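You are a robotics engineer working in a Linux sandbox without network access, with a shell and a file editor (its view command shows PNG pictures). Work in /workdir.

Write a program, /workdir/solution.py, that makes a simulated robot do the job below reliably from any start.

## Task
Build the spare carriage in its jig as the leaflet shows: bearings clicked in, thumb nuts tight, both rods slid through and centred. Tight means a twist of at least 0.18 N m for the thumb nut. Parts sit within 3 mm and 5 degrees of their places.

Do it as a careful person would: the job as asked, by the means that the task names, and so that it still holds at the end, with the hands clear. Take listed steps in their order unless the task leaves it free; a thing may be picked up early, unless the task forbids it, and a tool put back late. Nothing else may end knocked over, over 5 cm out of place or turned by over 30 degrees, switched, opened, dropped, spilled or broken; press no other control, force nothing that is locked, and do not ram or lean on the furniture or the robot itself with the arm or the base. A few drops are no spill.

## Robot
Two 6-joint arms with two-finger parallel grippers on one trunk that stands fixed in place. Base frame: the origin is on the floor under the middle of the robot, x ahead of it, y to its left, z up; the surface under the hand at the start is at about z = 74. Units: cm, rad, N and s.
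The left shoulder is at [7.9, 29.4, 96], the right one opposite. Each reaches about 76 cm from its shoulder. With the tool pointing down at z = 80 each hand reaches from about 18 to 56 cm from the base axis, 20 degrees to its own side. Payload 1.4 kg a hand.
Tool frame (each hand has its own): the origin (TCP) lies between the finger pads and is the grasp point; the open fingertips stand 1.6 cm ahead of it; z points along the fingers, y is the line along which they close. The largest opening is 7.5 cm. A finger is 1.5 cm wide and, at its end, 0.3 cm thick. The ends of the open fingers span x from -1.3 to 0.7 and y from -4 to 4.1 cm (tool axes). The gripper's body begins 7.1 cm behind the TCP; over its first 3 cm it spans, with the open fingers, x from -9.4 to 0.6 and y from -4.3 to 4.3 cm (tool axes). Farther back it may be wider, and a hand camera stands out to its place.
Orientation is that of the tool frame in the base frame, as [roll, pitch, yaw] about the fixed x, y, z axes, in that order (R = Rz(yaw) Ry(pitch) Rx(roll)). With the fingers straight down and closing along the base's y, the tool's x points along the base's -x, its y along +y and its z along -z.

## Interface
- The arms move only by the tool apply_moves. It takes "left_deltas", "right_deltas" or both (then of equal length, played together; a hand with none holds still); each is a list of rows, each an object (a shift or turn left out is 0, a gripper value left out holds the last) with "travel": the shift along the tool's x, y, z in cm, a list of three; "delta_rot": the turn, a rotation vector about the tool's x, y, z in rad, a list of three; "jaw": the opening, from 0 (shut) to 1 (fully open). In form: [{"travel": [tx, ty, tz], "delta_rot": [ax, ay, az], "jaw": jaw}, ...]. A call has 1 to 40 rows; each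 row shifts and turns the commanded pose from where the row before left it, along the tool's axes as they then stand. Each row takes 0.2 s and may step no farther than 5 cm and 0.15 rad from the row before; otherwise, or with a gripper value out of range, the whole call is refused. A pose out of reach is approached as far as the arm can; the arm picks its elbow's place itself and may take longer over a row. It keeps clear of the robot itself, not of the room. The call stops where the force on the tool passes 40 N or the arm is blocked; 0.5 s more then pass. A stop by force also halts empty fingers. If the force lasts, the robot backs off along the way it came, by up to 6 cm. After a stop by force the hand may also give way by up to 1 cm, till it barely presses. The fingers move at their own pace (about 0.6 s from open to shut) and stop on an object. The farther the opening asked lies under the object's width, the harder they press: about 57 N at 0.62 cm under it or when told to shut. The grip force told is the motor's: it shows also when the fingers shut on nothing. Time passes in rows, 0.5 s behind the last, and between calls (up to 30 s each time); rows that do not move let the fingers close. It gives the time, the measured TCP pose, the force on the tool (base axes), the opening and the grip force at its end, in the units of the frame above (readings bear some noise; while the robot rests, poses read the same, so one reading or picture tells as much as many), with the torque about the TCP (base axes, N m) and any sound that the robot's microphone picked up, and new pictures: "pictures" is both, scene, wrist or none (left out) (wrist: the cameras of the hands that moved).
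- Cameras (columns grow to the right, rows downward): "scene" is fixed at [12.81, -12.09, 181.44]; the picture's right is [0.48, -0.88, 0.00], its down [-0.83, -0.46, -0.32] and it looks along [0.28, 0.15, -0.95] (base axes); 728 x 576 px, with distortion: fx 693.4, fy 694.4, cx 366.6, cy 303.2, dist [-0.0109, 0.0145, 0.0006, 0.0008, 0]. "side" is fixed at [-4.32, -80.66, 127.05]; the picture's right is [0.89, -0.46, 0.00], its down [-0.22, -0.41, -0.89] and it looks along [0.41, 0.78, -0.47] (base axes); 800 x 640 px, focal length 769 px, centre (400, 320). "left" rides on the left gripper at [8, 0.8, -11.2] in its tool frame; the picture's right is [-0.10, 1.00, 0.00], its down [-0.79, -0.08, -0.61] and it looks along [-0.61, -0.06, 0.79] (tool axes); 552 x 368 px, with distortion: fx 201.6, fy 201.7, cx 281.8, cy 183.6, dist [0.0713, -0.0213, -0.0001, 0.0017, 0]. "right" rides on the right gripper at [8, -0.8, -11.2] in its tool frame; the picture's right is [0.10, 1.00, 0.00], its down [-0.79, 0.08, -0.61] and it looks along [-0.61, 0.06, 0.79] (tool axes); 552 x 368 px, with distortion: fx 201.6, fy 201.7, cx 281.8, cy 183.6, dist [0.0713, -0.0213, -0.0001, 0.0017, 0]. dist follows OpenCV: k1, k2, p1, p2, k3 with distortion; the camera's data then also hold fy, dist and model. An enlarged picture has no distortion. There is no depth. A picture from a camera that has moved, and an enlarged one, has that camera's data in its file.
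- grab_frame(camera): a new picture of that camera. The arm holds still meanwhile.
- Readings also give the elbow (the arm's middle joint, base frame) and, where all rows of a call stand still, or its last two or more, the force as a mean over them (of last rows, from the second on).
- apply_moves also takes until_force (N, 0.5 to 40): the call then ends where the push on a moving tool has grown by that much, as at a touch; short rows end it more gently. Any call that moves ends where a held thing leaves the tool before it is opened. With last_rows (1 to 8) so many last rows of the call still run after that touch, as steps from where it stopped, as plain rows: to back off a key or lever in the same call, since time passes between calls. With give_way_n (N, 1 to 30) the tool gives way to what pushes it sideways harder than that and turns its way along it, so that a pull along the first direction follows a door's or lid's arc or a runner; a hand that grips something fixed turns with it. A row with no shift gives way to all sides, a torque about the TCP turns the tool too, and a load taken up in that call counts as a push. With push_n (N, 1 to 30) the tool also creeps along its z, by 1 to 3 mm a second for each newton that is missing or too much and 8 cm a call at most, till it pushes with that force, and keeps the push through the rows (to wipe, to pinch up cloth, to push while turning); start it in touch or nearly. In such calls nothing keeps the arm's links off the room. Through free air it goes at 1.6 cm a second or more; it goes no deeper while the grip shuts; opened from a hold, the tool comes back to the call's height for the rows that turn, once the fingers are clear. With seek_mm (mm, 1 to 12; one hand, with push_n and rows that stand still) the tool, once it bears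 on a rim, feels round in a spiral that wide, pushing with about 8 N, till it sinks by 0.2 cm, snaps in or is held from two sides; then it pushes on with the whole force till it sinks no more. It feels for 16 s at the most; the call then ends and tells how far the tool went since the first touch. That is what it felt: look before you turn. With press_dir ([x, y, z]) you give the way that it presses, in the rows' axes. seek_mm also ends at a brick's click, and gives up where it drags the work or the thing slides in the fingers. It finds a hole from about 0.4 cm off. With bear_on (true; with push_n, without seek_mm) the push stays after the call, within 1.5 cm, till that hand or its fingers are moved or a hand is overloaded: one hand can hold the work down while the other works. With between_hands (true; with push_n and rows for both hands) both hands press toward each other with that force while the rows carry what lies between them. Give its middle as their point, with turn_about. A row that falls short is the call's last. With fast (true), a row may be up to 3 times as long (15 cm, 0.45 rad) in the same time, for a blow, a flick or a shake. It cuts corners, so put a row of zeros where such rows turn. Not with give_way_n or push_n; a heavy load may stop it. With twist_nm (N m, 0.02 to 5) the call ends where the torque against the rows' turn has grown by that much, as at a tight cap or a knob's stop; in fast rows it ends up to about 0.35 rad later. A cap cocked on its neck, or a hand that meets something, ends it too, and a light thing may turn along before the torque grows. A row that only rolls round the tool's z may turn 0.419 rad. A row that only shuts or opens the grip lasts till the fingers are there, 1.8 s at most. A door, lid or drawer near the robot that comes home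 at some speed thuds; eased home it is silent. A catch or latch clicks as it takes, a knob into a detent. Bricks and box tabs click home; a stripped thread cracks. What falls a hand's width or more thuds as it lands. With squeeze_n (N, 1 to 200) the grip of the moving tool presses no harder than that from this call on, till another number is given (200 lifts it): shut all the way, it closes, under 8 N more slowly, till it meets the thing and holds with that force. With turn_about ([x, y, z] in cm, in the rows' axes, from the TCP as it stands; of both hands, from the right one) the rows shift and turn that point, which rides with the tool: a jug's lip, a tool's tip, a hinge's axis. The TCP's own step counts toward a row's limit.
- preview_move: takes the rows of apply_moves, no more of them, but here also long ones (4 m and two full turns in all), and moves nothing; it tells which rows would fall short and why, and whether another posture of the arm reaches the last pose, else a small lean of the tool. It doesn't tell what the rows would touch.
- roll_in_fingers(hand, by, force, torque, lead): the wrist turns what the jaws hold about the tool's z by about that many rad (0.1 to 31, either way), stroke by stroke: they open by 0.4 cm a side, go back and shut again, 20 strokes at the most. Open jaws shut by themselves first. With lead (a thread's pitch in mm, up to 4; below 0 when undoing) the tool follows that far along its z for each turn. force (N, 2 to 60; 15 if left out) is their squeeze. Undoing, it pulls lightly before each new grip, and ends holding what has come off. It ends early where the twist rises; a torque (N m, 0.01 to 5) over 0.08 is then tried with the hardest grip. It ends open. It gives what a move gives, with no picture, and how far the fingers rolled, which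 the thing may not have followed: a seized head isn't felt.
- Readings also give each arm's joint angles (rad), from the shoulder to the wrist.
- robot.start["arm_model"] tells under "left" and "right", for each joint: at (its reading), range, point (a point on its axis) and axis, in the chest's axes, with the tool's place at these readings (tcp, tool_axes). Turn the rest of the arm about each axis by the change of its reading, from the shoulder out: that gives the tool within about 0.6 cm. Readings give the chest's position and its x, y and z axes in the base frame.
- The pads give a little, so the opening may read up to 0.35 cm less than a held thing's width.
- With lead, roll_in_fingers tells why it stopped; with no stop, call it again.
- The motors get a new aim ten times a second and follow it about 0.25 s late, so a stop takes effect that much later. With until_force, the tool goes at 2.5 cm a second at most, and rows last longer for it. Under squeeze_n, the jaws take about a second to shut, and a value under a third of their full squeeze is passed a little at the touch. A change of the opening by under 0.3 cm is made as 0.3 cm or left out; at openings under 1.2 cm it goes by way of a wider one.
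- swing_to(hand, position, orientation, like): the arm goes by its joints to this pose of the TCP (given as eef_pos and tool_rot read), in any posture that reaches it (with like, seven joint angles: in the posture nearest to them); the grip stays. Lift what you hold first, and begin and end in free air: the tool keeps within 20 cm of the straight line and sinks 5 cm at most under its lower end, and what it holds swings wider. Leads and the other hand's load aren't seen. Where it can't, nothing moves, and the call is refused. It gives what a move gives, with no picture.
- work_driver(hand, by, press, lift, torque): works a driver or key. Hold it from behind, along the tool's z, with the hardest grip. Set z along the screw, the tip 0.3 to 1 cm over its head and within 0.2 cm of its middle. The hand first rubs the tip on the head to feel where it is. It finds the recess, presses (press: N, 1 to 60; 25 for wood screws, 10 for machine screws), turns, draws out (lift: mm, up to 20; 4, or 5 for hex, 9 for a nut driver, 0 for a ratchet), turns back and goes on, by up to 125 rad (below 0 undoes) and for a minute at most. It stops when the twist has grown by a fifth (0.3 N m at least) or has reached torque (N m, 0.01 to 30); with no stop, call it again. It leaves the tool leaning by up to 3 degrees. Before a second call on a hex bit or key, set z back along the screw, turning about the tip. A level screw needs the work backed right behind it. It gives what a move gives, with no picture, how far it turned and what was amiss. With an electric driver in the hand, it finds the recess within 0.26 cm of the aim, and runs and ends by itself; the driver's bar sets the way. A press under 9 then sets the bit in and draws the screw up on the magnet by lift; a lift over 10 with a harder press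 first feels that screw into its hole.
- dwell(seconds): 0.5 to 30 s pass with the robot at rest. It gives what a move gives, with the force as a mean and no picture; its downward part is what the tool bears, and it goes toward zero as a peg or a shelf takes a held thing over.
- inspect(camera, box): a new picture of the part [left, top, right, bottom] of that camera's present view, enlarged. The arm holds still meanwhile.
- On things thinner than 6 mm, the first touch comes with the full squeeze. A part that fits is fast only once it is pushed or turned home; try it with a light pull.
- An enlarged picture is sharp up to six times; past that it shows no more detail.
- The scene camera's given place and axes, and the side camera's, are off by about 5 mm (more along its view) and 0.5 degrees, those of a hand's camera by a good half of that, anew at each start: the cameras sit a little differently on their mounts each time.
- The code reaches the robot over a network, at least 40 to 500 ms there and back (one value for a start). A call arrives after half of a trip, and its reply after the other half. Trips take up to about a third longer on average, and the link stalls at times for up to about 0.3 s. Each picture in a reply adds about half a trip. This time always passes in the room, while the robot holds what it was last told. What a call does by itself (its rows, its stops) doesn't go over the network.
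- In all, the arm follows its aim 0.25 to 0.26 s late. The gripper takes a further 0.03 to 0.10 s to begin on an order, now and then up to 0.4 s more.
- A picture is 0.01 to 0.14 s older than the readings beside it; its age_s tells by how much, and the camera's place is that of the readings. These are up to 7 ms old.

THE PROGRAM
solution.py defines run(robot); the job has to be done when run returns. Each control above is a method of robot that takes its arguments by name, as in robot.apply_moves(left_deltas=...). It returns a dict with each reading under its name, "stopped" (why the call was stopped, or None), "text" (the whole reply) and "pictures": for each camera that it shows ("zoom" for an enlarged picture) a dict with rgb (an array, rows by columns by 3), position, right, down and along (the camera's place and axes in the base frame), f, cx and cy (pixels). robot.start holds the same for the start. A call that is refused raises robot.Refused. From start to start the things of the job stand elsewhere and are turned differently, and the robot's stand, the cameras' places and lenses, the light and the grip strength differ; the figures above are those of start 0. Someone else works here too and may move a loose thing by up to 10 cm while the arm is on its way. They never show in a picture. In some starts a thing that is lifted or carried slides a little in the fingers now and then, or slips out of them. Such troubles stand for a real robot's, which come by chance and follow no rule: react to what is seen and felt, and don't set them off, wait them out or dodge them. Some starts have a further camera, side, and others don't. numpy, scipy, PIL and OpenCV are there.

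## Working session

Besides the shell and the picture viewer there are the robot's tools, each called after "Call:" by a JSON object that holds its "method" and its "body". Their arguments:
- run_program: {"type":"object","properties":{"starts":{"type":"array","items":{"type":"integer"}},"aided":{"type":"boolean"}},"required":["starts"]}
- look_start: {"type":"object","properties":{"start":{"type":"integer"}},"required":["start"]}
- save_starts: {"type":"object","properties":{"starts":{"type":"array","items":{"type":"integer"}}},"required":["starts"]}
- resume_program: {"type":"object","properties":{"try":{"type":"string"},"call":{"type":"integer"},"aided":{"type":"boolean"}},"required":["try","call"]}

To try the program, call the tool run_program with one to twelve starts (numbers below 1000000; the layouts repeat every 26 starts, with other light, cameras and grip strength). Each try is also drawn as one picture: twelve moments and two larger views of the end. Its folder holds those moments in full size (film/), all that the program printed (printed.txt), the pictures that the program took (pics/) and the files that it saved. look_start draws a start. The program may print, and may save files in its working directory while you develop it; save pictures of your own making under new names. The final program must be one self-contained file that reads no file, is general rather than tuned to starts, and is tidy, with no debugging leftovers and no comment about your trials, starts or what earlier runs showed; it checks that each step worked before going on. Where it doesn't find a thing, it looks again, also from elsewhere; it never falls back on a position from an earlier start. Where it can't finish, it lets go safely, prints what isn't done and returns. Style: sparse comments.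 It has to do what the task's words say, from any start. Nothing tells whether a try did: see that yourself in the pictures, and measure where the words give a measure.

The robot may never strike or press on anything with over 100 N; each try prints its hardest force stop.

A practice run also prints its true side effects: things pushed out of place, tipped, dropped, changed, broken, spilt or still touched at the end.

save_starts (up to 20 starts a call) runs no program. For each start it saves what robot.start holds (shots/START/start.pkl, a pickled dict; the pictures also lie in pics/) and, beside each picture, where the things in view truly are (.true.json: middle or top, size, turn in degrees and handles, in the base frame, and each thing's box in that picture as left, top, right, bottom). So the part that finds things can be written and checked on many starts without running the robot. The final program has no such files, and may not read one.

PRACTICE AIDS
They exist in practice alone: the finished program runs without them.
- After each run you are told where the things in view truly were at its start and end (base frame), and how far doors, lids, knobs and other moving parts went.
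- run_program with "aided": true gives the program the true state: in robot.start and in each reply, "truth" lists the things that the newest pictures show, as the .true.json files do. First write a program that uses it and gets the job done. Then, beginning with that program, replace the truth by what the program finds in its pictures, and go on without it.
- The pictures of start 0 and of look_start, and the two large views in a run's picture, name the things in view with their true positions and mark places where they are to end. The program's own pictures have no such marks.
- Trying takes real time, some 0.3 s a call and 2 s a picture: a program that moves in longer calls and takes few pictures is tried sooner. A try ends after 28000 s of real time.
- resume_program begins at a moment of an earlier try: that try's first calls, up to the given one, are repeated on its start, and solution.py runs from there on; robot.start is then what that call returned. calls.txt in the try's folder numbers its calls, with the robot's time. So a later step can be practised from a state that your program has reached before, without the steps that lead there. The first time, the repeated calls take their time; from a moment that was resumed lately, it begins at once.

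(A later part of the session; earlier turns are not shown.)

```bash
cd /workdir; wc src/*.py; cat mk.sh; cat src/a_geom.py src/d_arm.py
```

```text
   163    775   5409 src/a_geom.py
   295   1897  14407 src/b_vision.py
   104    789   5412 src/c_models.py
   283   1803  14623 src/d_arm.py
   341   2227  17193 src/e_find.py
   164    997   7362 src/f_plan.py
   351   2413  19253 src/g_bench.py
   316   1985  16332 src/h_fetch.py
   410   2372  20996 src/i_job.py
  2427  15258 120987 total
#!/bin/bash
# mk.sh [run-folder call] [extra.py]
cd /workdir; cat src/*.py exp/dbg0.py tools/refine.py tools/dbg.py tools/load.py > /tmp/lib.py
cat src/*.py exp/dbg0.py > solution.py
if [ -d "$1" ]; then python - "$1" "$2" >> solution.py <<'P'
import sys,pickle,base64,zlib
S=pickle.load(open(sys.argv[1]+'/states.pkl','rb')); c=int(sys.argv[2])
print('import base64,zlib\nRESUME=(%d,pickle.loads(zlib.decompress(base64.b64decode(%r))))'%(c,base64.b64encode(zlib.compress(pickle.dumps(S[c])))))
P
shift; shift; fi
for f in "$@"; do cat $f >> solution.py; done
import contextlib
import copy
import functools
import itertools
import math

import cv2
import numpy as np
from scipy import ndimage, spatial
from scipy.spatial.transform import Rotation

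# ---------------------------------------------------------------- geometry

RAD = math.pi / 180
UP = np.array([0.0, 0.0, 1.0])
TABLE = 74.0


def vec(*a):
    return np.array(a, float)


def norm(v):
    return float(np.linalg.norm(v))


def unit(v):
    return np.asarray(v, float) / max(norm(v), 1e-12)


def cross(a, b):
    return vec(a[1] * b[2] - a[2] * b[1], a[2] * b[0] - a[0] * b[2], a[0] * b[1] - a[1] * b[0])


def ramp(x, low, high):
    return np.clip((x - low) / (high - low), 0, 1)


def rot(v):
    return cv2.Rodrigues(np.asarray(v, float).reshape(3, 1))[0]


def rotvec(R):
    return Rotation.from_matrix(R).as_rotvec()


def wrap(a, period=2 * math.pi):
    return (a + period / 2) % period - period / 2


def level(angle):
    return vec(math.cos(angle), math.sin(angle), 0)


def swing(a, b):
    """The shortest turn from direction a to direction b."""
    return unit(cross(a, b)) * math.atan2(norm(cross(a, b)), a @ b)


def about(axis):
    """Axes whose z is this direction."""
    x = unit(cross(axis, UP)) if abs(axis[2]) < 0.999 else unit(cross(vec(0, 1, 0), axis))
    return np.stack([x, cross(axis, x), axis], 1)


class Pose:
    def __init__(self, R=None, p=None):
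        self.R = np.eye(3) if R is None else np.array(R, float)
        self.p = np.zeros(3) if p is None else np.array(p, float)

    def __matmul__(self, other):
        R = self.R @ other.R
        return Pose(1.5 * R - 0.5 * R @ R.T @ R, self.R @ other.p + self.p)

    def __call__(self, points):
        return np.asarray(points, float) @ self.R.T + self.p

    def inv(self):
        return Pose(self.R.T, -self.R.T @ self.p)

    def moved(self, shift):
        return Pose(self.R, self.p + shift)

    def turned(self, v, about=None):
        about = self.p if about is None else about
        Q = rot(v)
        return Pose(Q @ self.R, about + Q @ (self.p - about))

    def toward(self, other, t):
        return Pose(self.R @ rot(t * rotvec(self.R.T @ other.R)), self.p + t * (other.p - self.p))

    def gap(self, other):
        return norm(other.p - self.p), norm(rotvec(self.R.T @ other.R))


def tool_axes(yaw, tilt, roll=0.0):
    """Fingers down, leaning toward the heading `yaw` by `tilt`, the camera on the other side."""
    down = np.diag([-1.0, 1.0, -1.0])
    return rot([0, 0, yaw]) @ rot([0, -tilt, 0]) @ down @ rot([0, 0, roll])


# ---------------------------------------------------------------- arm kinematics

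SHOULDER, UPPER, FORE, WRIST, ELBOW_SET = 2.0, 26.4, 25.225, 7.4, 0.24
FLANGE = vec(4.4, 0, 16.63)
LIMITS = np.array([[-2.583, 3.019], [-1.535, 2.059], [0.035, 3.054],
                   [-1.535, 1.535], [0.035, 3.106], [-2.059, 2.059]])
MIRROR = np.diag([1.0, -1.0, 1.0])


class Kinematics:
    """Closed-form model of one arm; the left is the mirror image of the right."""

    def __init__(self, side, base):
        self.M = MIRROR if side == "left" else np.eye(3)
        self.base = np.array(base, float)

    def chain(self, q):
        out, side = level(q[0]), level(q[0] + math.pi / 2)
        along = lambda a: math.sin(a) * out + math.cos(a) * UP
        a3 = q[1] + q[2] + q[3]
        shoulder = SHOULDER * out
        elbow = shoulder + UPPER * along(q[1])
        wrist = elbow + FORE * along(q[1] + q[2] - ELBOW_SET)
        centre = wrist + WRIST * along(a3)
        z = math.sin(q[4]) * along(a3) + math.cos(q[4]) * side
        w = along(a3 + math.pi / 2)
        x = math.cos(q[5]) * w + math.sin(q[5]) * cross(z, w)
        R = np.stack([x, cross(z, x), z], 1)
        points = np.array([0 * out, shoulder, elbow, wrist, centre, centre]) @ self.M + self.base
        axes = np.array([UP, side, side, side, w, z]) @ self.M * self.M[1, 1]
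        return Pose(self.M @ R @ self.M, self.M @ (centre + R @ FLANGE) + self.base), points, axes

    def forward(self, q):
        return self.chain(q)[0]

    def jacobian(self, q):
        pose, points, axes = self.chain(q)
        return np.vstack([np.cross(axes, pose.p - points).T, axes.T])

    def inverse(self, pose):
        """Joint angles, and the reach to spare in cm (below zero: out of reach)."""
        R = self.M @ pose.R @ self.M
        centre = self.M @ (pose.p - self.base) - R @ FLANGE
        q0 = math.atan2(centre[1], centre[0])
        out, side = level(q0), level(q0 + math.pi / 2)
        x, z = R[:, 0], R[:, 2]
        a3 = math.atan2(z @ out, z[2]) % (2 * math.pi)
        r = centre @ out - WRIST * math.sin(a3) - SHOULDER
        h = centre[2] - WRIST * math.cos(a3)
        d = math.hypot(r, h)
        bend = math.acos(max(-1, min(1, (d * d - UPPER ** 2 - FORE ** 2) / (2 * UPPER * FORE))))
        q1 = math.atan2(r, h) - math.atan2(FORE * math.sin(bend), UPPER + FORE * math.cos(bend))
        q2 = bend + ELBOW_SET
        w = math.cos(a3) * out - math.sin(a3) * UP
        q = vec(q0, q1, q2, a3 - q1 - q2, math.acos(max(-1, min(1, z @ side))),
                math.atan2(-R[:, 1] @ w, x @ w))
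        return q, UPPER + FORE - d

    def spare(self, pose):
        """Room to the nearest limit: cm of reach, or tenths of a radian of a joint."""
        q, reach = self.inverse(pose)
        return min(reach, 10 * float(np.min(np.minimum(q - LIMITS[:, 0], LIMITS[:, 1] - q))))


# ---------------------------------------------------------------- one arm

GAINS = vec(80, 80, 80, 10, 10, 10)                       # N m per rad
DRAG = vec(0.005, 0.028, 0.018, 0.023, 0.017, 0.014)      # how far friction holds a joint back
SLACK = vec(3.0, 2.2, 0.4, 0.9, 3.3, 2.1) / 1000          # play between a motor and its link
GRAIN = vec(0.6, 0.8, 1.0, 1.2, 1.5, 3.0) / 1000          # smaller steps are not made
JITTER = 0.08                                             # cm by which each command comes out differently
# What the motors' readings miss (joint offsets, sag under weight, the stand's place): mean and spread.
USUAL = np.r_[np.zeros(6), -0.008, -0.003, -0.016, 0, np.zeros(3)]
UNKNOWN = np.r_[0.03, 0.025, 0.025, 0.04, 0.04, 0.05, 0.005, 0.005, 0.006, 0.006, 2.0, 2.0, 0.7]
JOINTS = np.arange(6)


class Setback(Exception):
    """A step went wrong and has to be tried anew."""


class Stuck(Exception):
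    """The job can't be carried on."""


def twist(a, b):
    """The shift and turn that take pose a to pose b."""
    return np.r_[b.p - a.p, rotvec(b.R @ a.R.T)]


class Arm:
    """Commands joint angles through the tool's rows, ahead of the joints by their friction."""

    def __init__(self, robot, side):
        self.robot, self.side, self.sign = robot, side, 1 if side == "left" else -1
        points = robot.start["arm_model"][side]["point"]
        self.kin = Kinematics(side, vec(*points[0][:2], points[1][2]) + np.round(robot.start["chest position"], 1))
        self.q, self.play = np.delete(robot.start[side + "_joint angles"], 2), np.zeros(6)
        self.heard = ""
        self.read(robot.start)
        self.lens = robot.start["pictures"][side]
        first = Picture(self.lens)
        self.mount = self.eye = self.reading.inv() @ first.pose
        self.looks, self.tint = 1, table_tint(first, vec(-0.16, -0.2))
        self.errors, self.spread, self.trim = USUAL, np.diag(UNKNOWN ** 2), Pose()
        self.drag = np.array([DRAG, 0 * DRAG, -DRAG])
        self.jaw, self.held, self.hold, self.gripped = OPENING, None, Pose(), 0.0
        self.resume()

    def read(self, reply):
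        self.reading = Pose(Rotation.from_euler("xyz", reply[self.side + "_tool_rot"]).as_matrix(),
                            reply[self.side + "_eef_pos"])
        self.follow(self.sharpen(np.delete(reply[self.side + "_joint angles"], 2), self.reading, 0.035, 0.0018))
        self.width, self.stopped = reply[self.side + "_grip_width"], reply["stopped"]
        self.reply = reply
        self.heard += reply.get("heard") or ""

    def sharpen(self, q, pose, shift, turn):
        J, W = self.kin.jacobian(q), stiffness(shift, turn)
        return q + np.linalg.solve(J.T @ W @ J + np.eye(6) / 0.002 ** 2, J.T @ W @ twist(self.kin.forward(q), pose))

    def follow(self, q):
        self.q, self.play = q, np.clip(self.play + q - self.q, -SLACK, SLACK)

    def links(self):
        return self.q - self.play

    def resume(self):
        """Commands the arm to where it stands."""
        self.aim, here = self.q.copy(), self.kin.forward(self.q)
        with contextlib.suppress(self.robot.Refused):
            self.read(self.robot.swing_to(hand=self.side, position=here.p.tolist(),
                                          orientation=Rotation.from_matrix(here.R).as_euler("xyz").tolist()))
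        self.way, self.load = np.zeros(6, int), np.zeros(6)

    def bend(self, q, errors):
        pose, points, axes = self.kin.chain(q)
        masses = np.array([points[2], points[3], pose([-4.4, 0, -12])])
        levers = [(masses[min(j - 1, 2):] - points[j]).sum(0) for j in range(1, 5)]
        weight = [a[0] * r[1] - a[1] * r[0] for a, r in zip(axes[1:5], levers)]
        return errors[:6] + np.r_[0, errors[6:10] * weight / vec(60, 40, 12, 5), 0]

    def model(self, q, errors):
        return self.kin.forward(q + self.bend(q, errors)).moved(errors[10:])

    def pose(self, q=None):
        return self.trim @ self.model(self.links() if q is None else q, self.errors)

    def solve(self, pose):
        """Link angles at which the tool has this pose, and the room left to the arm's limits."""
        bent, reach = self.kin.inverse((self.trim.inv() @ pose).moved(-self.errors[10:]))
        if reach < 0:
            return bent, reach
        q = bent - self.bend(bent, self.errors)
        straight = (UPPER + FORE) * (1 - math.cos(max(0.0, q[2] - ELBOW_SET) / 2))
        return q, min(reach, straight, 10 * float(np.min(np.minimum(q - LIMITS[:, 0], LIMITS[:, 1] - q))) - 0.3)

    def reachable(self, pose):
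        """The pose, drawn toward the shoulder as far as the arm needs."""
        for _ in range(40):
            q, spare = self.solve(pose)
            if spare > 0.08 or q[2] > 0.7:
                break
            pose = pose.moved(0.3 * unit((self.kin.base - pose.p) * (1, 1, 0)))
        return pose

    def holds(self):
        return self.width > self.gripped - 0.45

    def send(self, aims, **options):
        """Runs through these commanded joint angles, a row for each."""
        steps, last = [], self.aim
        for aim in np.clip(aims, LIMITS[:, 0] + vec(0, 0, ELBOW_SET, 0, 0, 0) + 0.005, LIMITS[:, 1] - 0.005):
            shift, turn = self.kin.forward(last).gap(self.kin.forward(aim))
            n = max(1, math.ceil(max(shift / 4.6, turn / 0.14)))
            steps += [last + (aim - last) * (i + 1) / n for i in range(n)]
            last = aim
        for first in range(0, len(steps), 40):
            poses = [self.kin.forward(q) for q in [self.aim] + steps[first:first + 40]]
            rows = [{"travel": d.p.tolist(), "delta_rot": rotvec(d.R).tolist(), "jaw": self.jaw / OPENING}
                    for d in (a.inv() @ b for a, b in zip(poses, poses[1:]))]
            self.read(self.robot.apply_moves(**{self.side + "_deltas": rows}, **options))
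            self.aim, stopped = steps[first + len(rows) - 1], self.stopped
            trace(self, len(rows))  #DBG
            if stopped:
                self.resume()
            if self.held and not self.holds():
                raise Setback("the " + self.held.kind.name + " slipped out")
            if stopped:
                raise Setback(stopped)

    def glide(self, goals, force=None, free=True, rest=1, push=False, **options):
        """Moves the links through these angles, ending with this force (N) on what the tool touches."""
        at, fresh = self.links(), np.zeros(6, bool)
        aim = self.q + (self.drag[0] + self.drag[2]) / 2
        before, load = self.load, np.zeros(6)
        if force is not None:
            load = self.kin.jacobian(goals[-1])[:3].T @ force / 100 / GAINS
        aims, start = [], self.q
        for i, goal in enumerate(goals):
            moves = np.abs(goal - at) > GRAIN
            self.way = np.where(moves, np.sign(goal - at), self.way).astype(int)
            at, fresh = np.where(moves, goal, at), fresh | moves
            aim = np.where(moves, goal + self.way * SLACK + self.drag[1 - self.way, JOINTS], aim)
            if push:
                load = self.kin.jacobian(goal)[:3].T @ force / 100 / GAINS
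            aims.append(aim + before + (load - before) * min(1, (i + 1) / (2 if push else len(goals))))
            self.follow(np.where(moves & (np.abs(goal - goals[-1]) > 0.03), goal + self.way * SLACK, self.q))
        self.load = load
        self.send(aims + aims[-1:] * rest, **options)
        if free and force is None and not before.any() and fresh.any():
            self.feel(np.flatnonzero(fresh), np.abs(self.q - start) < GRAIN / 2)

    def feel(self, moved, stuck):
        """Learns, from how far the moved joints stayed behind, how much they have to be led."""
        way, usual = self.way[moved], DRAG[moved]
        surprise = (self.aim - self.q + 0.002 * self.way * stuck)[moved] - self.drag[1 - way, moved]
        jitter, change = JITTER * np.linalg.pinv(self.kin.jacobian(self.aim))[moved, :3], np.diag((0.3 * usual) ** 2)
        drag = self.drag[1 - way, moved] + change @ np.linalg.solve(1.55 * change + jitter @ jitter.T, surprise)
        bound = np.minimum(usual + 0.002, 0.025)
        self.drag[1 - way, moved] = way * usual + np.clip(drag - way * usual, -bound, bound)

    def press(self, force, rows=4):
        """Presses with this force on what the tool touches, from the posture in which it stands."""
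        load = self.kin.jacobian(self.links())[:3].T @ force / 100 / GAINS
        before, aim = self.aim, self.q + load + DRAG * np.clip(load / DRAG, -1, 1)
        self.load = aim - self.q
        self.send([before + (aim - before) * min(1, (i + 1) / rows) for i in range(rows + 1)])

    def easiest(self, direction, skew):
        """The direction, within an angle of this one, in which a push loads the wrist least."""
        J = self.kin.jacobian(self.links())[:3, 3:].T
        across = about(direction)[:, :2]
        lean = across @ np.linalg.lstsq(J @ across, -J @ direction, rcond=None)[0]
        return direction + unit(lean) * min(norm(lean), math.tan(skew))

    def sweep(self, a, b, step=3.5):
        """Joint angles from a to b, easing off toward the end."""
        shift, angle = self.kin.forward(a).gap(self.kin.forward(b))
        n = math.ceil(1.4 * max(shift / step, angle / 0.11, np.abs(b - a).max() / 0.15)) + 1
        return [a + (b - a) * s * s * (3 - 2 * s) for s in np.arange(1, n + 1) / n]

    def line(self, a, b, step=1.0):
        """Joint angles along the straight way between two poses."""
        shift, angle = a.gap(b)
        n = max(1, math.ceil(1.3 * max(shift / step, angle / (0.06 * step))))
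        return [self.solve(a.toward(b, math.sin(s * math.pi / 2)))[0] for s in np.arange(1, n + 1) / n]

    def arc(self, start, angle, centre):
        """Joint angles that turn the tool from a pose about the upright through a point."""
        pace = np.r_[0.3, 0.7, np.ones(max(0, math.ceil(abs(angle) / 0.13) - 2)), 0.7, 0.3]
        return [self.solve(start.turned(angle * s * UP, centre))[0] for s in np.cumsum(pace) / pace.sum()]

    def move(self, pose, step=1.0, **options):
        self.glide(self.line(self.pose(), pose, step), **options)

    def miss(self, pose, point):
        """What a point of the tool still lacks of its place at this pose."""
        return pose(point) - self.pose()(point)

    def settle(self, pose, point, near=0.035, tries=4):
        """Brings a point of the tool to its place, moving as few joints as will do."""
        for _ in range(tries):
            here, J = self.pose(), self.kin.jacobian(self.links())
            J[:3] += np.cross(J[3:].T, here.R @ point).T
            weight = 1 / vec(0.02, 0.02, 0.04, 0.006, 0.006, 0.006)
            error = np.r_[self.miss(pose, point), rotvec(pose.R @ here.R.T)] * weight
            if norm(error[:3]) < near / 0.02 and norm(error[3:]) < 3:
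                return
            J, choices = J * weight[:, None], []
            for used in itertools.product((False, True), repeat=6):
                step = np.linalg.lstsq(J * used, error, rcond=1e-6)[0]
                step *= np.abs(step) > GRAIN
                noise = GRAIN * np.where(step * self.way < 0, 2.0, 0.6) * (step != 0)
                choices.append((norm(error - J @ step) ** 2 + norm(J * noise) ** 2, step))
            step = min(choices, key=lambda c: c[0])[1]
            if not step.any():
                return
            self.glide([self.links() + step])

    def open(self, width):
        self.held, self.jaw = None, min(width, OPENING)
        self.send([self.aim])

    def shut(self, force):
        self.jaw = 0.0
        self.send([self.aim] * 2, squeeze_n=force)

    def camera(self):
        return self.pose() @ self.eye

    def box(self, points, zoom):
        """The part of the camera's view that holds these points."""
        lens, local = self.lens, self.camera().inv()(points)
        n = local[:, :2] / np.maximum(local[:, 2:], 1)
        r = np.minimum(np.sum(n * n, 1, keepdims=True), 2.5)
        uv = lens["f"] * n * (1 + lens["dist"][0] * r + lens["dist"][1] * r * r) + [lens["cx"], lens["cy"]]
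        size = vec(*lens["rgb"].shape[1::-1])
        lo, hi = np.clip(uv.min(0), 0, size), np.clip(uv.max(0), 0, size)
        half = size / 2 * np.clip(((hi - lo) / size).max(), 1 / zoom, 1)
        middle = np.clip((lo + hi) / 2, half, size - half)
        return np.r_[middle - half, middle + half]

    def look(self, box):
        pic = Picture(self.robot.inspect(camera=self.side, box=np.round(box).astype(int).tolist())["pictures"]["zoom"])
        self.looks += 1
        self.mount = self.mount.toward(self.reading.inv() @ pic.pose, 1 / max(self.looks, 12))
        self.follow(self.sharpen(self.q, pic.pose @ self.mount.inv(), 0.008, 0.0004))
        pic.pose, pic.links, pic.tint = self.camera(), self.links(), self.tint
        pic.hand = finger_solids(self.width), self.eye.inv()
        keep(self, pic)  #DBG
        return pic

    def look_at(self, points, zoom=6.0):
        return self.look(self.box(points, zoom))

    def find_fingers(self):
        """Measures where the camera sits on the gripper."""
        solids, nominal = finger_solids(self.width), self.mount.inv()
        pic = self.look_at(self.pose()(np.vstack([s.corners for s in solids[:4]])))
        fit = Fit([pic], solids, slide(pic, solids, nominal, (), 25), stiffness(0.3, 0.003), prior=nominal)
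        if fit.support > 0.7:
            self.eye = fit.pose.inv()
        return fit.support > 0.7

    def expect(self, place):
        """A fixed thing's pose before the camera, its change with the arm's errors, and its spread."""
        seen = lambda errors: (self.model(self.links(), errors) @ self.eye).inv() @ place
        pose = seen(self.errors)
        H = np.array([twist(pose, seen(self.errors + d)) for d in 1e-4 * np.eye(len(UNKNOWN))]).T / 1e-4
        return pose, H, H @ self.spread @ H.T

    def learn(self, place, fit):
        """Corrects the arm's model by a fitted view of a thing whose place is known."""
        noise = np.linalg.inv(fit.information) + np.linalg.inv(stiffness(0.12, 0.003))
        before = self.errors
        for _ in range(2):
            pose, H, spread = self.expect(place)
            gain = self.spread @ H.T @ np.linalg.inv(spread + noise)
            self.errors = before + gain @ (twist(pose, fit.pose) + H @ (self.errors - before))
        self.spread = self.spread - gain @ H @ self.spread

    def anchor(self, place, seen):
        """Trims the model, for moves close by, so that a thing seen at this pose is at its place."""
        self.trim = place @ (self.camera() @ seen).inv() @ self.trim
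```

```bash
cd /workdir; cat src/i_job.py
```

```text
# ---------------------------------------------------------------- building

# The leaflet's steps, in the carriage's axes.
STEPS = ([(BEARING, Pose(ALONG, clip)) for clip in CLIPS]
         + [(IDLER, Pose(p=[x, y, 1.0])) for x, y, _ in PINS]
         + [(SPACER, Pose(p=[x, y, 1.0])) for x, y, _ in STUDS]
         + [(COVER, Pose(p=[0, 0, 2.25]))]
         + [(NUT, Pose(p=[x, y, 3.15])) for x, y, _ in STUDS]
         + [(ROD, Pose(ALONG, [x, 0, 1.05])) for x in (4.2, -4.2)])
TIGHT = 0.38         # N m as read: the twist asked for, the wrist's friction and a margin
FIRM = 0.22          # N m as read: more than a running nut takes
ROD_GATE = -7.6      # a rod's offset from centred when its tip meets the second bearing


class Job(Fetcher):
    def aligned(self, arm, seat):
        """The tool's pose with the held thing at its seat, turned no more than that needs."""
        held = arm.pose() @ arm.hold
        if arm.held.kind is not COVER:
            axis = held.R[:, 2]
            seat = Pose(rot(swing(axis, seat.R[:, 2] * np.sign(axis @ seat.R[:, 2]))) @ held.R, seat.p)
        return seat @ arm.hold.inv()

    def register(self, arm, guide):
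        """Measures the held thing and the carriage from where the hand stands; guide: the points that matter."""
        kind, held = arm.held.kind, (arm.pose() @ arm.hold)(arm.held.kind.points * 1.15)
        close = arm.look_at(guide if kind is ROD else np.vstack([held, guide]), kind.zoom)
        wide = arm.look_at(self.jig(footprint(0 * UP, 7.5)))
        self.measure_held(arm, [close, arm.look_at(held)] if kind is ROD else [close])
        pose = arm.camera().inv() @ self.jig
        fit = Fit([wide, close], self.assembly(), pose, stiffness(0.25, 0.006), self.occluders(arm, close) + [(STAND, pose)],
                  reaches=(9, 5, 2.5))
        note('register', fit.support, fit.count, (arm.camera() @ fit.pose)(self.jig.inv()(guide.mean(0))) - guide.mean(0), twist(self.jig, arm.camera() @ fit.pose)[3:] * 57); snap('reg', fit, [wide, close])  #DBG
        if fit.support > 0.55:
            arm.anchor(self.jig, fit.pose)

    def line_up(self, arm, seat):
        """Brings the held thing just above its guide; gives the tool's pose with the thing seated."""
        entry = ENTRY[arm.held.kind]
        for _ in range(3):
            self.register(arm, footprint(seat.p + (entry - 1) * UP, 1.2, 0.6))
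            tool = self.aligned(arm, seat)
            miss = arm.miss(tool.moved(entry * UP), arm.hold.p)
            note('line up', miss)  #DBG
            if norm(miss[:2]) < 0.35:
                break
            if miss[2] > -0.3:
                self.rise(arm, miss[2] + 1.2, 0.5)
            arm.move(tool.moved((entry + 1.2) * UP), 0.5)
        arm.move(tool.moved((entry + 0.5) * UP), 0.5)
        return tool

    def hover(self, arm, seat):
        entry = ENTRY[arm.held.kind]
        self.travel(arm, seat.moved((3.5 + max(entry, 1.6)) * UP) @ arm.hold.inv())
        self.sight(arm)
        self.measure_held(arm)
        arm.move(self.aligned(arm, seat).moved((entry + 1.6) * UP), 1.0)

    def lay_in(self, arm, seat):
        """Lowers a bearing onto its clip; where it stands on the clip's end, tries anew."""
        self.hover(arm, seat)
        for other in self.arms:
            other.heard = ""
        for _ in range(3):
            tool = self.line_up(arm, seat)
            arm.settle(tool.moved(0.9 * UP), arm.hold.p, 0.08)
            arm.move(tool.moved(0.45 * UP), 0.3, free=False)
            arm.settle(tool.moved(0.45 * UP), arm.hold.p, 0.12, 2)
            arm.move(tool, 0.3, free=False)
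            miss = arm.miss(tool, arm.hold.p)
            note('on clip', miss)  #DBG
            if miss[2] > -0.45 and norm(miss[:2]) < 0.25:
                break
            arm.move(tool.moved(1.4 * UP), 0.5, free=False)
        else:
            arm.move(tool, 0.3, free=False)
        return True

    def slip_on(self, arm, seat):
        """Lowers a bored thing over its pin or studs; where it stands on their tips, tries a little aside."""
        self.hover(arm, seat)
        kind, entry = arm.held.kind, ENTRY[arm.held.kind]
        out = unit(arm.camera().R[:, 2] * (1, 1, 0))
        for ahead, aside in ((0, 0), (0, 0), (0.13, 0), (-0.13, 0), (0, 0.12), (0, -0.12), (0.26, 0), (-0.26, 0)):
            tool = self.line_up(arm, seat).moved(ahead * out + aside * cross(UP, out))
            foot = arm.hold.p - arm.pose().R[2] * kind.half
            arm.settle(tool.moved((entry + 0.3) * UP), foot, 0.05)
            note('lined', arm.miss(tool.moved((entry + 0.3) * UP), foot))  #DBG
            arm.move(tool.moved((entry - 0.8) * UP), 0.25, free=False)
            note('entering', (ahead, aside), arm.miss(tool.moved(entry * UP), foot))  #DBG
            if arm.miss(tool.moved(entry * UP), foot)[2] > 0.33:
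                if kind is NUT:
                    self.turn(arm, seat.p, -0.9)
                    arm.press(0 * UP, 2)
                else:
                    arm.move(Pose(arm.pose().R, vec(*arm.pose().p[:2], tool.p[2] + 0.1)), 0.5, free=False)
                    note('down', arm.miss(tool, foot))  #DBG
                return True
            arm.move(tool.moved((entry + 0.9) * UP), 0.5, free=False)
        return False

    def thread(self, arm, seat):
        """Slides the held rod through the first bearing and into the second."""
        axis = seat.R[:, 2]
        mouth, at = seat.p - 4.8 * axis, lambda depth: self.aligned(arm, seat).moved((depth - ENTRY[ROD]) * axis)
        self.travel(arm, seat.moved(-(ENTRY[ROD] + 3) * axis + 5 * UP) @ arm.hold.inv())
        self.sight(arm)
        self.measure_held(arm)
        arm.move(arm.reachable(at(-3)), 1.0)
        arm.move(at(-1.2), 0.6)
        self.register(arm, footprint(mouth - 0.5 * axis, 1.6))
        for up, aside in ((0, 0), (0, 0), (0.15, 0), (-0.15, 0), (0.3, 0), (-0.3, 0), (0, 0.13), (0, -0.13), (0.45, 0), (-0.45, 0)):
            arm.settle(at(-0.8), arm.hold(10 * UP), 0.1, 3)
            self.register(arm, footprint(mouth - 0.5 * axis, 1.6))
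            tip, shift = arm.hold(10 * UP), up * UP + aside * cross(axis, UP)
            note('line up', arm.miss(at(-0.8), tip), twist(arm.pose(), at(-0.8))[3:] * 57)  #DBG
            arm.settle(at(-0.45).moved(shift), tip, 0.05)
            note('lined', arm.miss(at(-0.45).moved(shift), tip))  #DBG
            arm.move(at(1.3).moved(shift), 0.3, free=False)
            note('entering', (up, aside), arm.miss(at(1.3), tip))  #DBG
            if arm.miss(at(1.3), tip) @ axis < 0.6:
                break
            arm.move(at(-1.3), 0.5, free=False)
        else:
            arm.move(arm.reachable(at(-3)), 0.6)
            self.rise(arm, 4, 1.0)
            return False
        held = arm.pose() @ arm.hold
        lack = cross(axis, arm.miss(at(1.3), tip)) / norm(tip)
        arm.hold = arm.pose().inv() @ held.turned(lack, arm.pose()(TIP))
        self.feed(arm, seat, -ROD_SHORT)
        return True

    def feed(self, arm, place, target):
        """Slides the held rod in its bearings to this offset; stirs it where its tip meets the second one."""
        axis = (arm.pose() @ arm.hold).R[:, 2]
        line = place.turned(math.pi * UP) if axis @ place.R[:, 2] < 0 else place
        axis, extra = line.R[:, 2], 0.0
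        at = lambda offset: self.aligned(arm, line).moved(offset * axis)
        offset = lambda: ((arm.pose() @ arm.hold).p - line.p) @ axis
        with contextlib.suppress(Setback):
            for stir in (0, 0.02, 0.035, 0.05, 0.05):
                if offset() > ROD_GATE + 0.75:
                    break
                arm.move(at(ROD_GATE - 0.7), 0.5, free=False)
                if stir:
                    self.sight(arm)
                ways = [line.R @ level(0.6 * i) * stir * min(1, i / 4, (21 - i) / 4) for i in range(22 if stir else 6)]
                arm.glide([arm.solve(at(ROD_GATE + min(1.4, 0.4 * i - 0.4)).turned(way, line.p - 3.6 * axis))[0]
                           for i, way in enumerate(ways)], free=False)
                note('gate', stir, float(offset()), arm.miss(at(offset()), TIP), np.round(arm.aim - arm.q, 3).tolist())  #DBG
            for _ in range(6 if offset() > ROD_GATE + 0.75 else 0):
                before = target - offset()
                if abs(before) < (0.6 if target else 0.07):
                    break
                arm.move(at(target + extra), 0.4, free=False)
                rest = target - offset()
                note('fed', float(offset()), arm.miss(at(offset()), TIP), np.round(arm.aim - arm.q, 3).tolist())  #DBG
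                extra = np.clip(extra + 0.7 * rest, -1, 1) if rest * before > 0 else 0.0
            arm.press(0 * UP, 2)

    def bring(self, kind, place):
        """Fetches a thing, puts it on its guide and lets go; gives it, or None if it didn't go on."""
        arm, seat = self.fetch(kind, place)
        checkpoint(self, 'held', arm=arm.side, seat=seat)  #DBG
        if not {BEARING: self.lay_in, ROD: self.thread}.get(kind, self.slip_on)(arm, seat):
            self.set_down(arm, place)
            return None
        return self.let_go(arm)

    def check(self, thing, place):
        """Looks whether a thing has slid down to its seat; one that is seen to hang counts as loose."""
        seen = self.seen_at(self.busy, thing.kind, place, (0, 0.5, 1.0))
        if seen and seen.p[2] > place.p[2] + 0.4:
            self.sight(self.busy)
            seen = self.seen_at(self.busy, thing.kind, place, (0, 0.5, 1.0))
        thing.pose = seen or place
        return thing.pose.p[2] < place.p[2] + 0.4

    def click(self, thing, place):
        """Presses a bearing home with the shut fingertips, till it snaps."""
        room, point, choices = self.room(thing), vec(0.3, 0, 2.27), []
        for arm, yaw, tilt in itertools.product(self.arms, (0, -15, 15, -30, 30), TILTS[TILTS > 0]):
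            R = self.jig.R @ tool_axes(yaw * RAD, tilt)
            tool = Pose(R, place.p - R @ point)
            ease = room.ease(arm, tool, (0.0,), lift=2.5)
            if ease is not None:
                far = norm(place.p - arm.kin.base)
                choices.append((ease - 0.5 * tilt - 0.01 * abs(yaw) - 0.5 * (arm is not self.busy) - 0.2 * max(0, far - 54), arm, tool))
        snapped = lambda: any("snap" in a.heard for a in self.arms)
        for _ in range(2):
            seen = self.seen_at(self.busy, BEARING, place, (0, 0.4))
            thing.pose = seen or place
            if snapped() or not choices or seen and (abs(seen.R[2, 2]) > 0.075 or norm((seen.p - place.p)[:2]) > 0.4):
                break
            _, arm, tool = best(choices)
            note('click', arm.side, math.degrees(math.acos(-tool.R[2, 2])), float(norm(place.p - arm.kin.base)))  #DBG
            self.travel(arm, tool.moved(3.5 * UP), 0.0)
            self.sight(arm)
            arm.move(tool.moved(0.8 * UP))
            arm.settle(tool.moved(0.7 * UP), point, 0.1, 3)
            arm.move(tool.moved(0.1 * UP), 0.3, free=False)
            with contextlib.suppress(Setback):
                for force in (6, 14, 16, 18, 20, 22, 24, 26):
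                    arm.press(force * arm.easiest(-UP, 12 * RAD), 3)
                    note('press', force, arm.heard, arm.miss(tool, point), arm.reply[arm.side + '_ft_force'])  #DBG
                    if snapped():
                        break
            arm.press(0 * UP, 3)
            self.rise(arm, 4)
            if snapped():
                break
        return snapped()

    def turning(self, room, arm, centres):
        """The tilt and the range of headings that give the longest clockwise stroke on a nut."""
        out = centres[0] - arm.kin.base
        headings, choices = math.atan2(out[1], out[0]) + np.arange(100, -101, -10) * RAD, []
        for tilt in np.arange(0, 46, 5) * RAD:
            free = [all(room.ease(arm, nut_grip(c, heading, tilt), (3.6,), 0.25, 2, 0.4) is not None for c in centres)
                    for heading in headings]
            runs, n = ndimage.label(free)
            for k in range(n):
                span = headings[runs == k + 1]
                choices.append((span[0] - span[-1] - 1.5 * tilt, arm, tilt, span[0], span[-1]))
        return best(choices)

    def turn(self, arm, centre, angle):
        """Turns the gripped nut about its stud, bearing down on it all the while; tells whether it then resists."""
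        start, resists = arm.pose(), True
        with contextlib.suppress(Setback):
            arm.glide(arm.arc(start, angle, centre), -3.0 * UP, push=True)
            resists = arm.reply[arm.side + "_moment"][2] > FIRM
        note('turn', float(angle), resists, 'did', twist(start, arm.pose())[3:], 'at', arm.pose()(start.inv()(centre)) - centre, arm.reply[arm.side + '_moment'], float(arm.width))  #DBG
        return resists

    def tighten(self, arm, centre):
        """Turns the gripped nut on in small steps; tells whether it then bears the full twist."""
        start, twists = arm.pose(), []
        for step in range(1, 15):
            with contextlib.suppress(Setback):
                arm.glide([arm.solve(start.turned(-0.04 * step * UP, centre))[0]], -2.0 * UP, push=True)
            twists.append(arm.reply[arm.side + "_moment"][2])
            if np.sum(np.array(twists) > TIGHT) == 3 or step > 3 and max(twists[-2:]) < FIRM:
                break
        note('tighten', np.array(twists))  #DBG
        return np.sum(np.array(twists) > TIGHT) >= 2

    def screw_down(self, nut, place):
        """Runs a nut down its stud, stroke by stroke, and tightens it."""
        room = self.room(nut, *self.loose(CARRIAGE))
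        plans = [self.turning(room, a, [place.p, place.p + 0.6 * UP]) for a in self.arms]
        if not any(plans):
            raise Stuck("the nut can't be turned")
        _, arm, tilt, first, last = best([(p[0] + 0.4 * (p[1] is self.busy), *p[1:]) for p in plans if p])
        note('strokes', arm.side, math.degrees(tilt), math.degrees(first), math.degrees(last))  #DBG
        height, near = min(nut.pose.p[2] - place.p[2], 0.7), False
        self.travel(arm, nut_grip(place.p, first, tilt).moved(4.5 * UP), 3.8)
        self.sight(arm)
        arm.move(nut_grip(place.p, first, tilt).moved(2 * UP))
        for _ in range(math.ceil(75 / (first - last))):
            seen = self.seen_at(arm, NUT, place, (height, height + 0.3, height - 0.3))
            height = np.clip(seen.p[2] - place.p[2] if seen else height - 0.02 * (first - last), 0, 1.2)
            nut.pose = place.moved(height * UP)
            tool = nut_grip(nut.pose.p, first, tilt)
            if arm.pose().gap(tool)[0] > 0.6:
                arm.move(tool, 0.5)
            arm.settle(tool, TIP, 0.15, 2)
            arm.shut(45)
            note('regrip', arm.miss(tool, TIP), float(arm.width))  #DBG
            gone = arm.width < 2
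            tight = not gone and near and self.tighten(arm, nut.pose.p)
            heading = lambda: (first + last) / 2 + twist(nut_grip(nut.pose.p, (first + last) / 2, tilt), arm.pose())[5]
            if not gone and not tight:
                near = self.turn(arm, nut.pose.p, last - heading()) or height < 0.15
            arm.press(0 * UP, 2)
            arm.open(3.8)
            if gone or tight:
                self.rise(arm, 4, 1.0)
                return tight
            now = heading()
            arm.glide(arm.arc(nut_grip(nut.pose.p, now, tilt), first - now, nut.pose.p))
        raise Stuck("a nut does not get tight")

    def shift_rod(self, rod, place):
        """Takes a rod in the bearings by one end and slides it to the middle."""
        room, choices, stroke = self.room(rod), [], place.p - rod.pose.p
        for arm, grip in itertools.product(self.arms, rod_grips(rod, (5, 20, 35), (18.4,))):
            eases = []
            for share in np.linspace(0, 1, 2 + int(norm(stroke) / 1.5)):
                eases.append(room.ease(arm, grip.tool.moved(share * stroke), (2.2, 0.8), lift=2.5))
                if eases[-1] is None:
                    break
            else:
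                choices.append((min(eases) - 0.3 * grip.cost + 0.5 * (arm is self.busy), arm, grip.tool))
        if not choices:
            raise Stuck("a rod's end can't be reached")
        _, arm, tool = best(choices)
        note('shift', arm.side, tool.R[:, 2], stroke)  #DBG
        self.travel(arm, tool.moved(3.5 * UP), 2.2)
        self.sight(arm)
        arm.move(tool.moved(1.8 * UP))
        arm.settle(tool.moved(1.7 * UP), TIP, 0.12, 3)
        arm.move(tool, 0.5, free=False)
        self.sight(arm)
        arm.settle(tool, TIP, 0.12, 3)
        note('at grip', arm.miss(tool, TIP))  #DBG
        arm.shut(30)
        note('shut', float(arm.width))  #DBG
        if arm.width > 0.4:
            axis = place.R[:, 2] * np.sign(place.R[:, 2] @ (rod.pose.p - tool.p))
            arm.held, arm.gripped, arm.hold = rod, arm.width, arm.pose().inv() @ Pose(about(axis), rod.pose.p)
            self.feed(arm, place, 0.0)
            self.let_go(arm, 1.0)
        self.rise(arm, 4, 1.0)

    def rod_ends(self, arm, pose, span):
        """How far those ends of a rod in the bearings that are seen clearly lie from this pose."""
        shifts = []
        for end in (-1, 1):
            pic = arm.look_at(footprint(pose(10 * end * UP), span + 0.6))
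            others = [pic.hand, (STAND + self.assembly(), pic.pose.inv() @ self.jig)]
            shift, clearness = rod_end([pic], pic.pose.inv() @ pose, others, end, span)
            note('  end', end, span, float(shift), float(clearness))  #DBG
            shifts += [shift] * bool(clearness > 32 / span ** 2 and abs(shift) < span - 0.1)
        return shifts

    def rod_offset(self, place, guess):
        """How far along its axis a rod in the bearings is seen from centred, or None."""
        arm, looks = self.busy, 0
        for tilt, height in ((15, 6.5), (25, 9), (35, 7), (20, 7.5), (10, 10), (45, 9), (5, 8), (30, 11)):
            view = arm.reachable(Pose(self.jig.R @ tool_axes(0, tilt * RAD), place.p + height * UP))
            if arm.solve(view)[1] > 0.05:
                self.travel(arm, view, 0.0)
                self.sight(arm)
                looks += 1
                shifts = self.rod_ends(arm, place @ Pose(p=guess * UP), 2.0)
                if len(shifts) == 2 and np.ptp(shifts) < 0.5 or len(shifts) == 1 and looks > 2:
                    return guess + np.mean(shifts)
                if not shifts:
                    guess += np.mean(self.rod_ends(arm, place @ Pose(p=guess * UP), 8.0) or [-guess])
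        return None

    def centre(self, rod, place):
        """Slides a rod through its bearings till both ends stand out alike."""
        believed = lambda: (rod.pose.p - place.p) @ place.R[:, 2]
        offset = believed()
        for _ in range(5):
            rod.pose = place @ Pose(p=offset * UP)
            self.shift_rod(rod, place)
            offset = self.rod_offset(place, believed())
            note('offset', offset)  #DBG
            if offset is None:
                self.things.remove(rod)
                return False
            if abs(offset) < 0.16:
                break
        if abs(offset) > 0.3:
            raise Stuck("a rod could not be centred")
        return True

    def mount(self, kind, place):
        finish, thing = {BEARING: self.click, NUT: self.screw_down, ROD: self.centre}.get(kind, self.check), None
        stopped = False
        for _ in range(10):
            try:
                if stopped:
                    stopped = False
                    self.recover()
                thing = thing or self.bring(kind, place)
                if thing:
                    self.rise(self.busy, 4, 1.0)
                    checkpoint(self, 'let go', thing=thing)  #DBG
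                    if finish(thing, place):
                        thing.pose, thing.mounted = place, True
                        return
                    note('NOT DONE', kind.name)  #DBG
                thing = None
            except Setback as setback:
                note('SETBACK', str(setback))  #DBG
                stopped = True
        raise Stuck("the " + kind.name + " could not be put in")

    def build(self):
        self.survey()
        for kind, pose in STEPS:
            self.mount(kind, self.jig @ pose)
        self.park(self.busy)

    def give_up(self):
        """Sets down what a hand holds, and takes the hands away."""
        if self.busy:
            self.recover()
            if self.busy.held:
                self.set_down(self.busy, self.jig)
            self.park(self.busy)


def run(robot):
    job = Job(robot)
    try:
        job.build()
    except (Stuck, Setback, robot.Refused) as trouble:
        lacking = ", ".join(f"{job.lacking(kind)} x {kind.name}" for kind in COUNTS if job.lacking(kind))
        print(f"Stopped: {trouble}. Not in place: {lacking or 'nothing'}.")
        with contextlib.suppress(Stuck, Setback, robot.Refused):
            job.give_up()
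```

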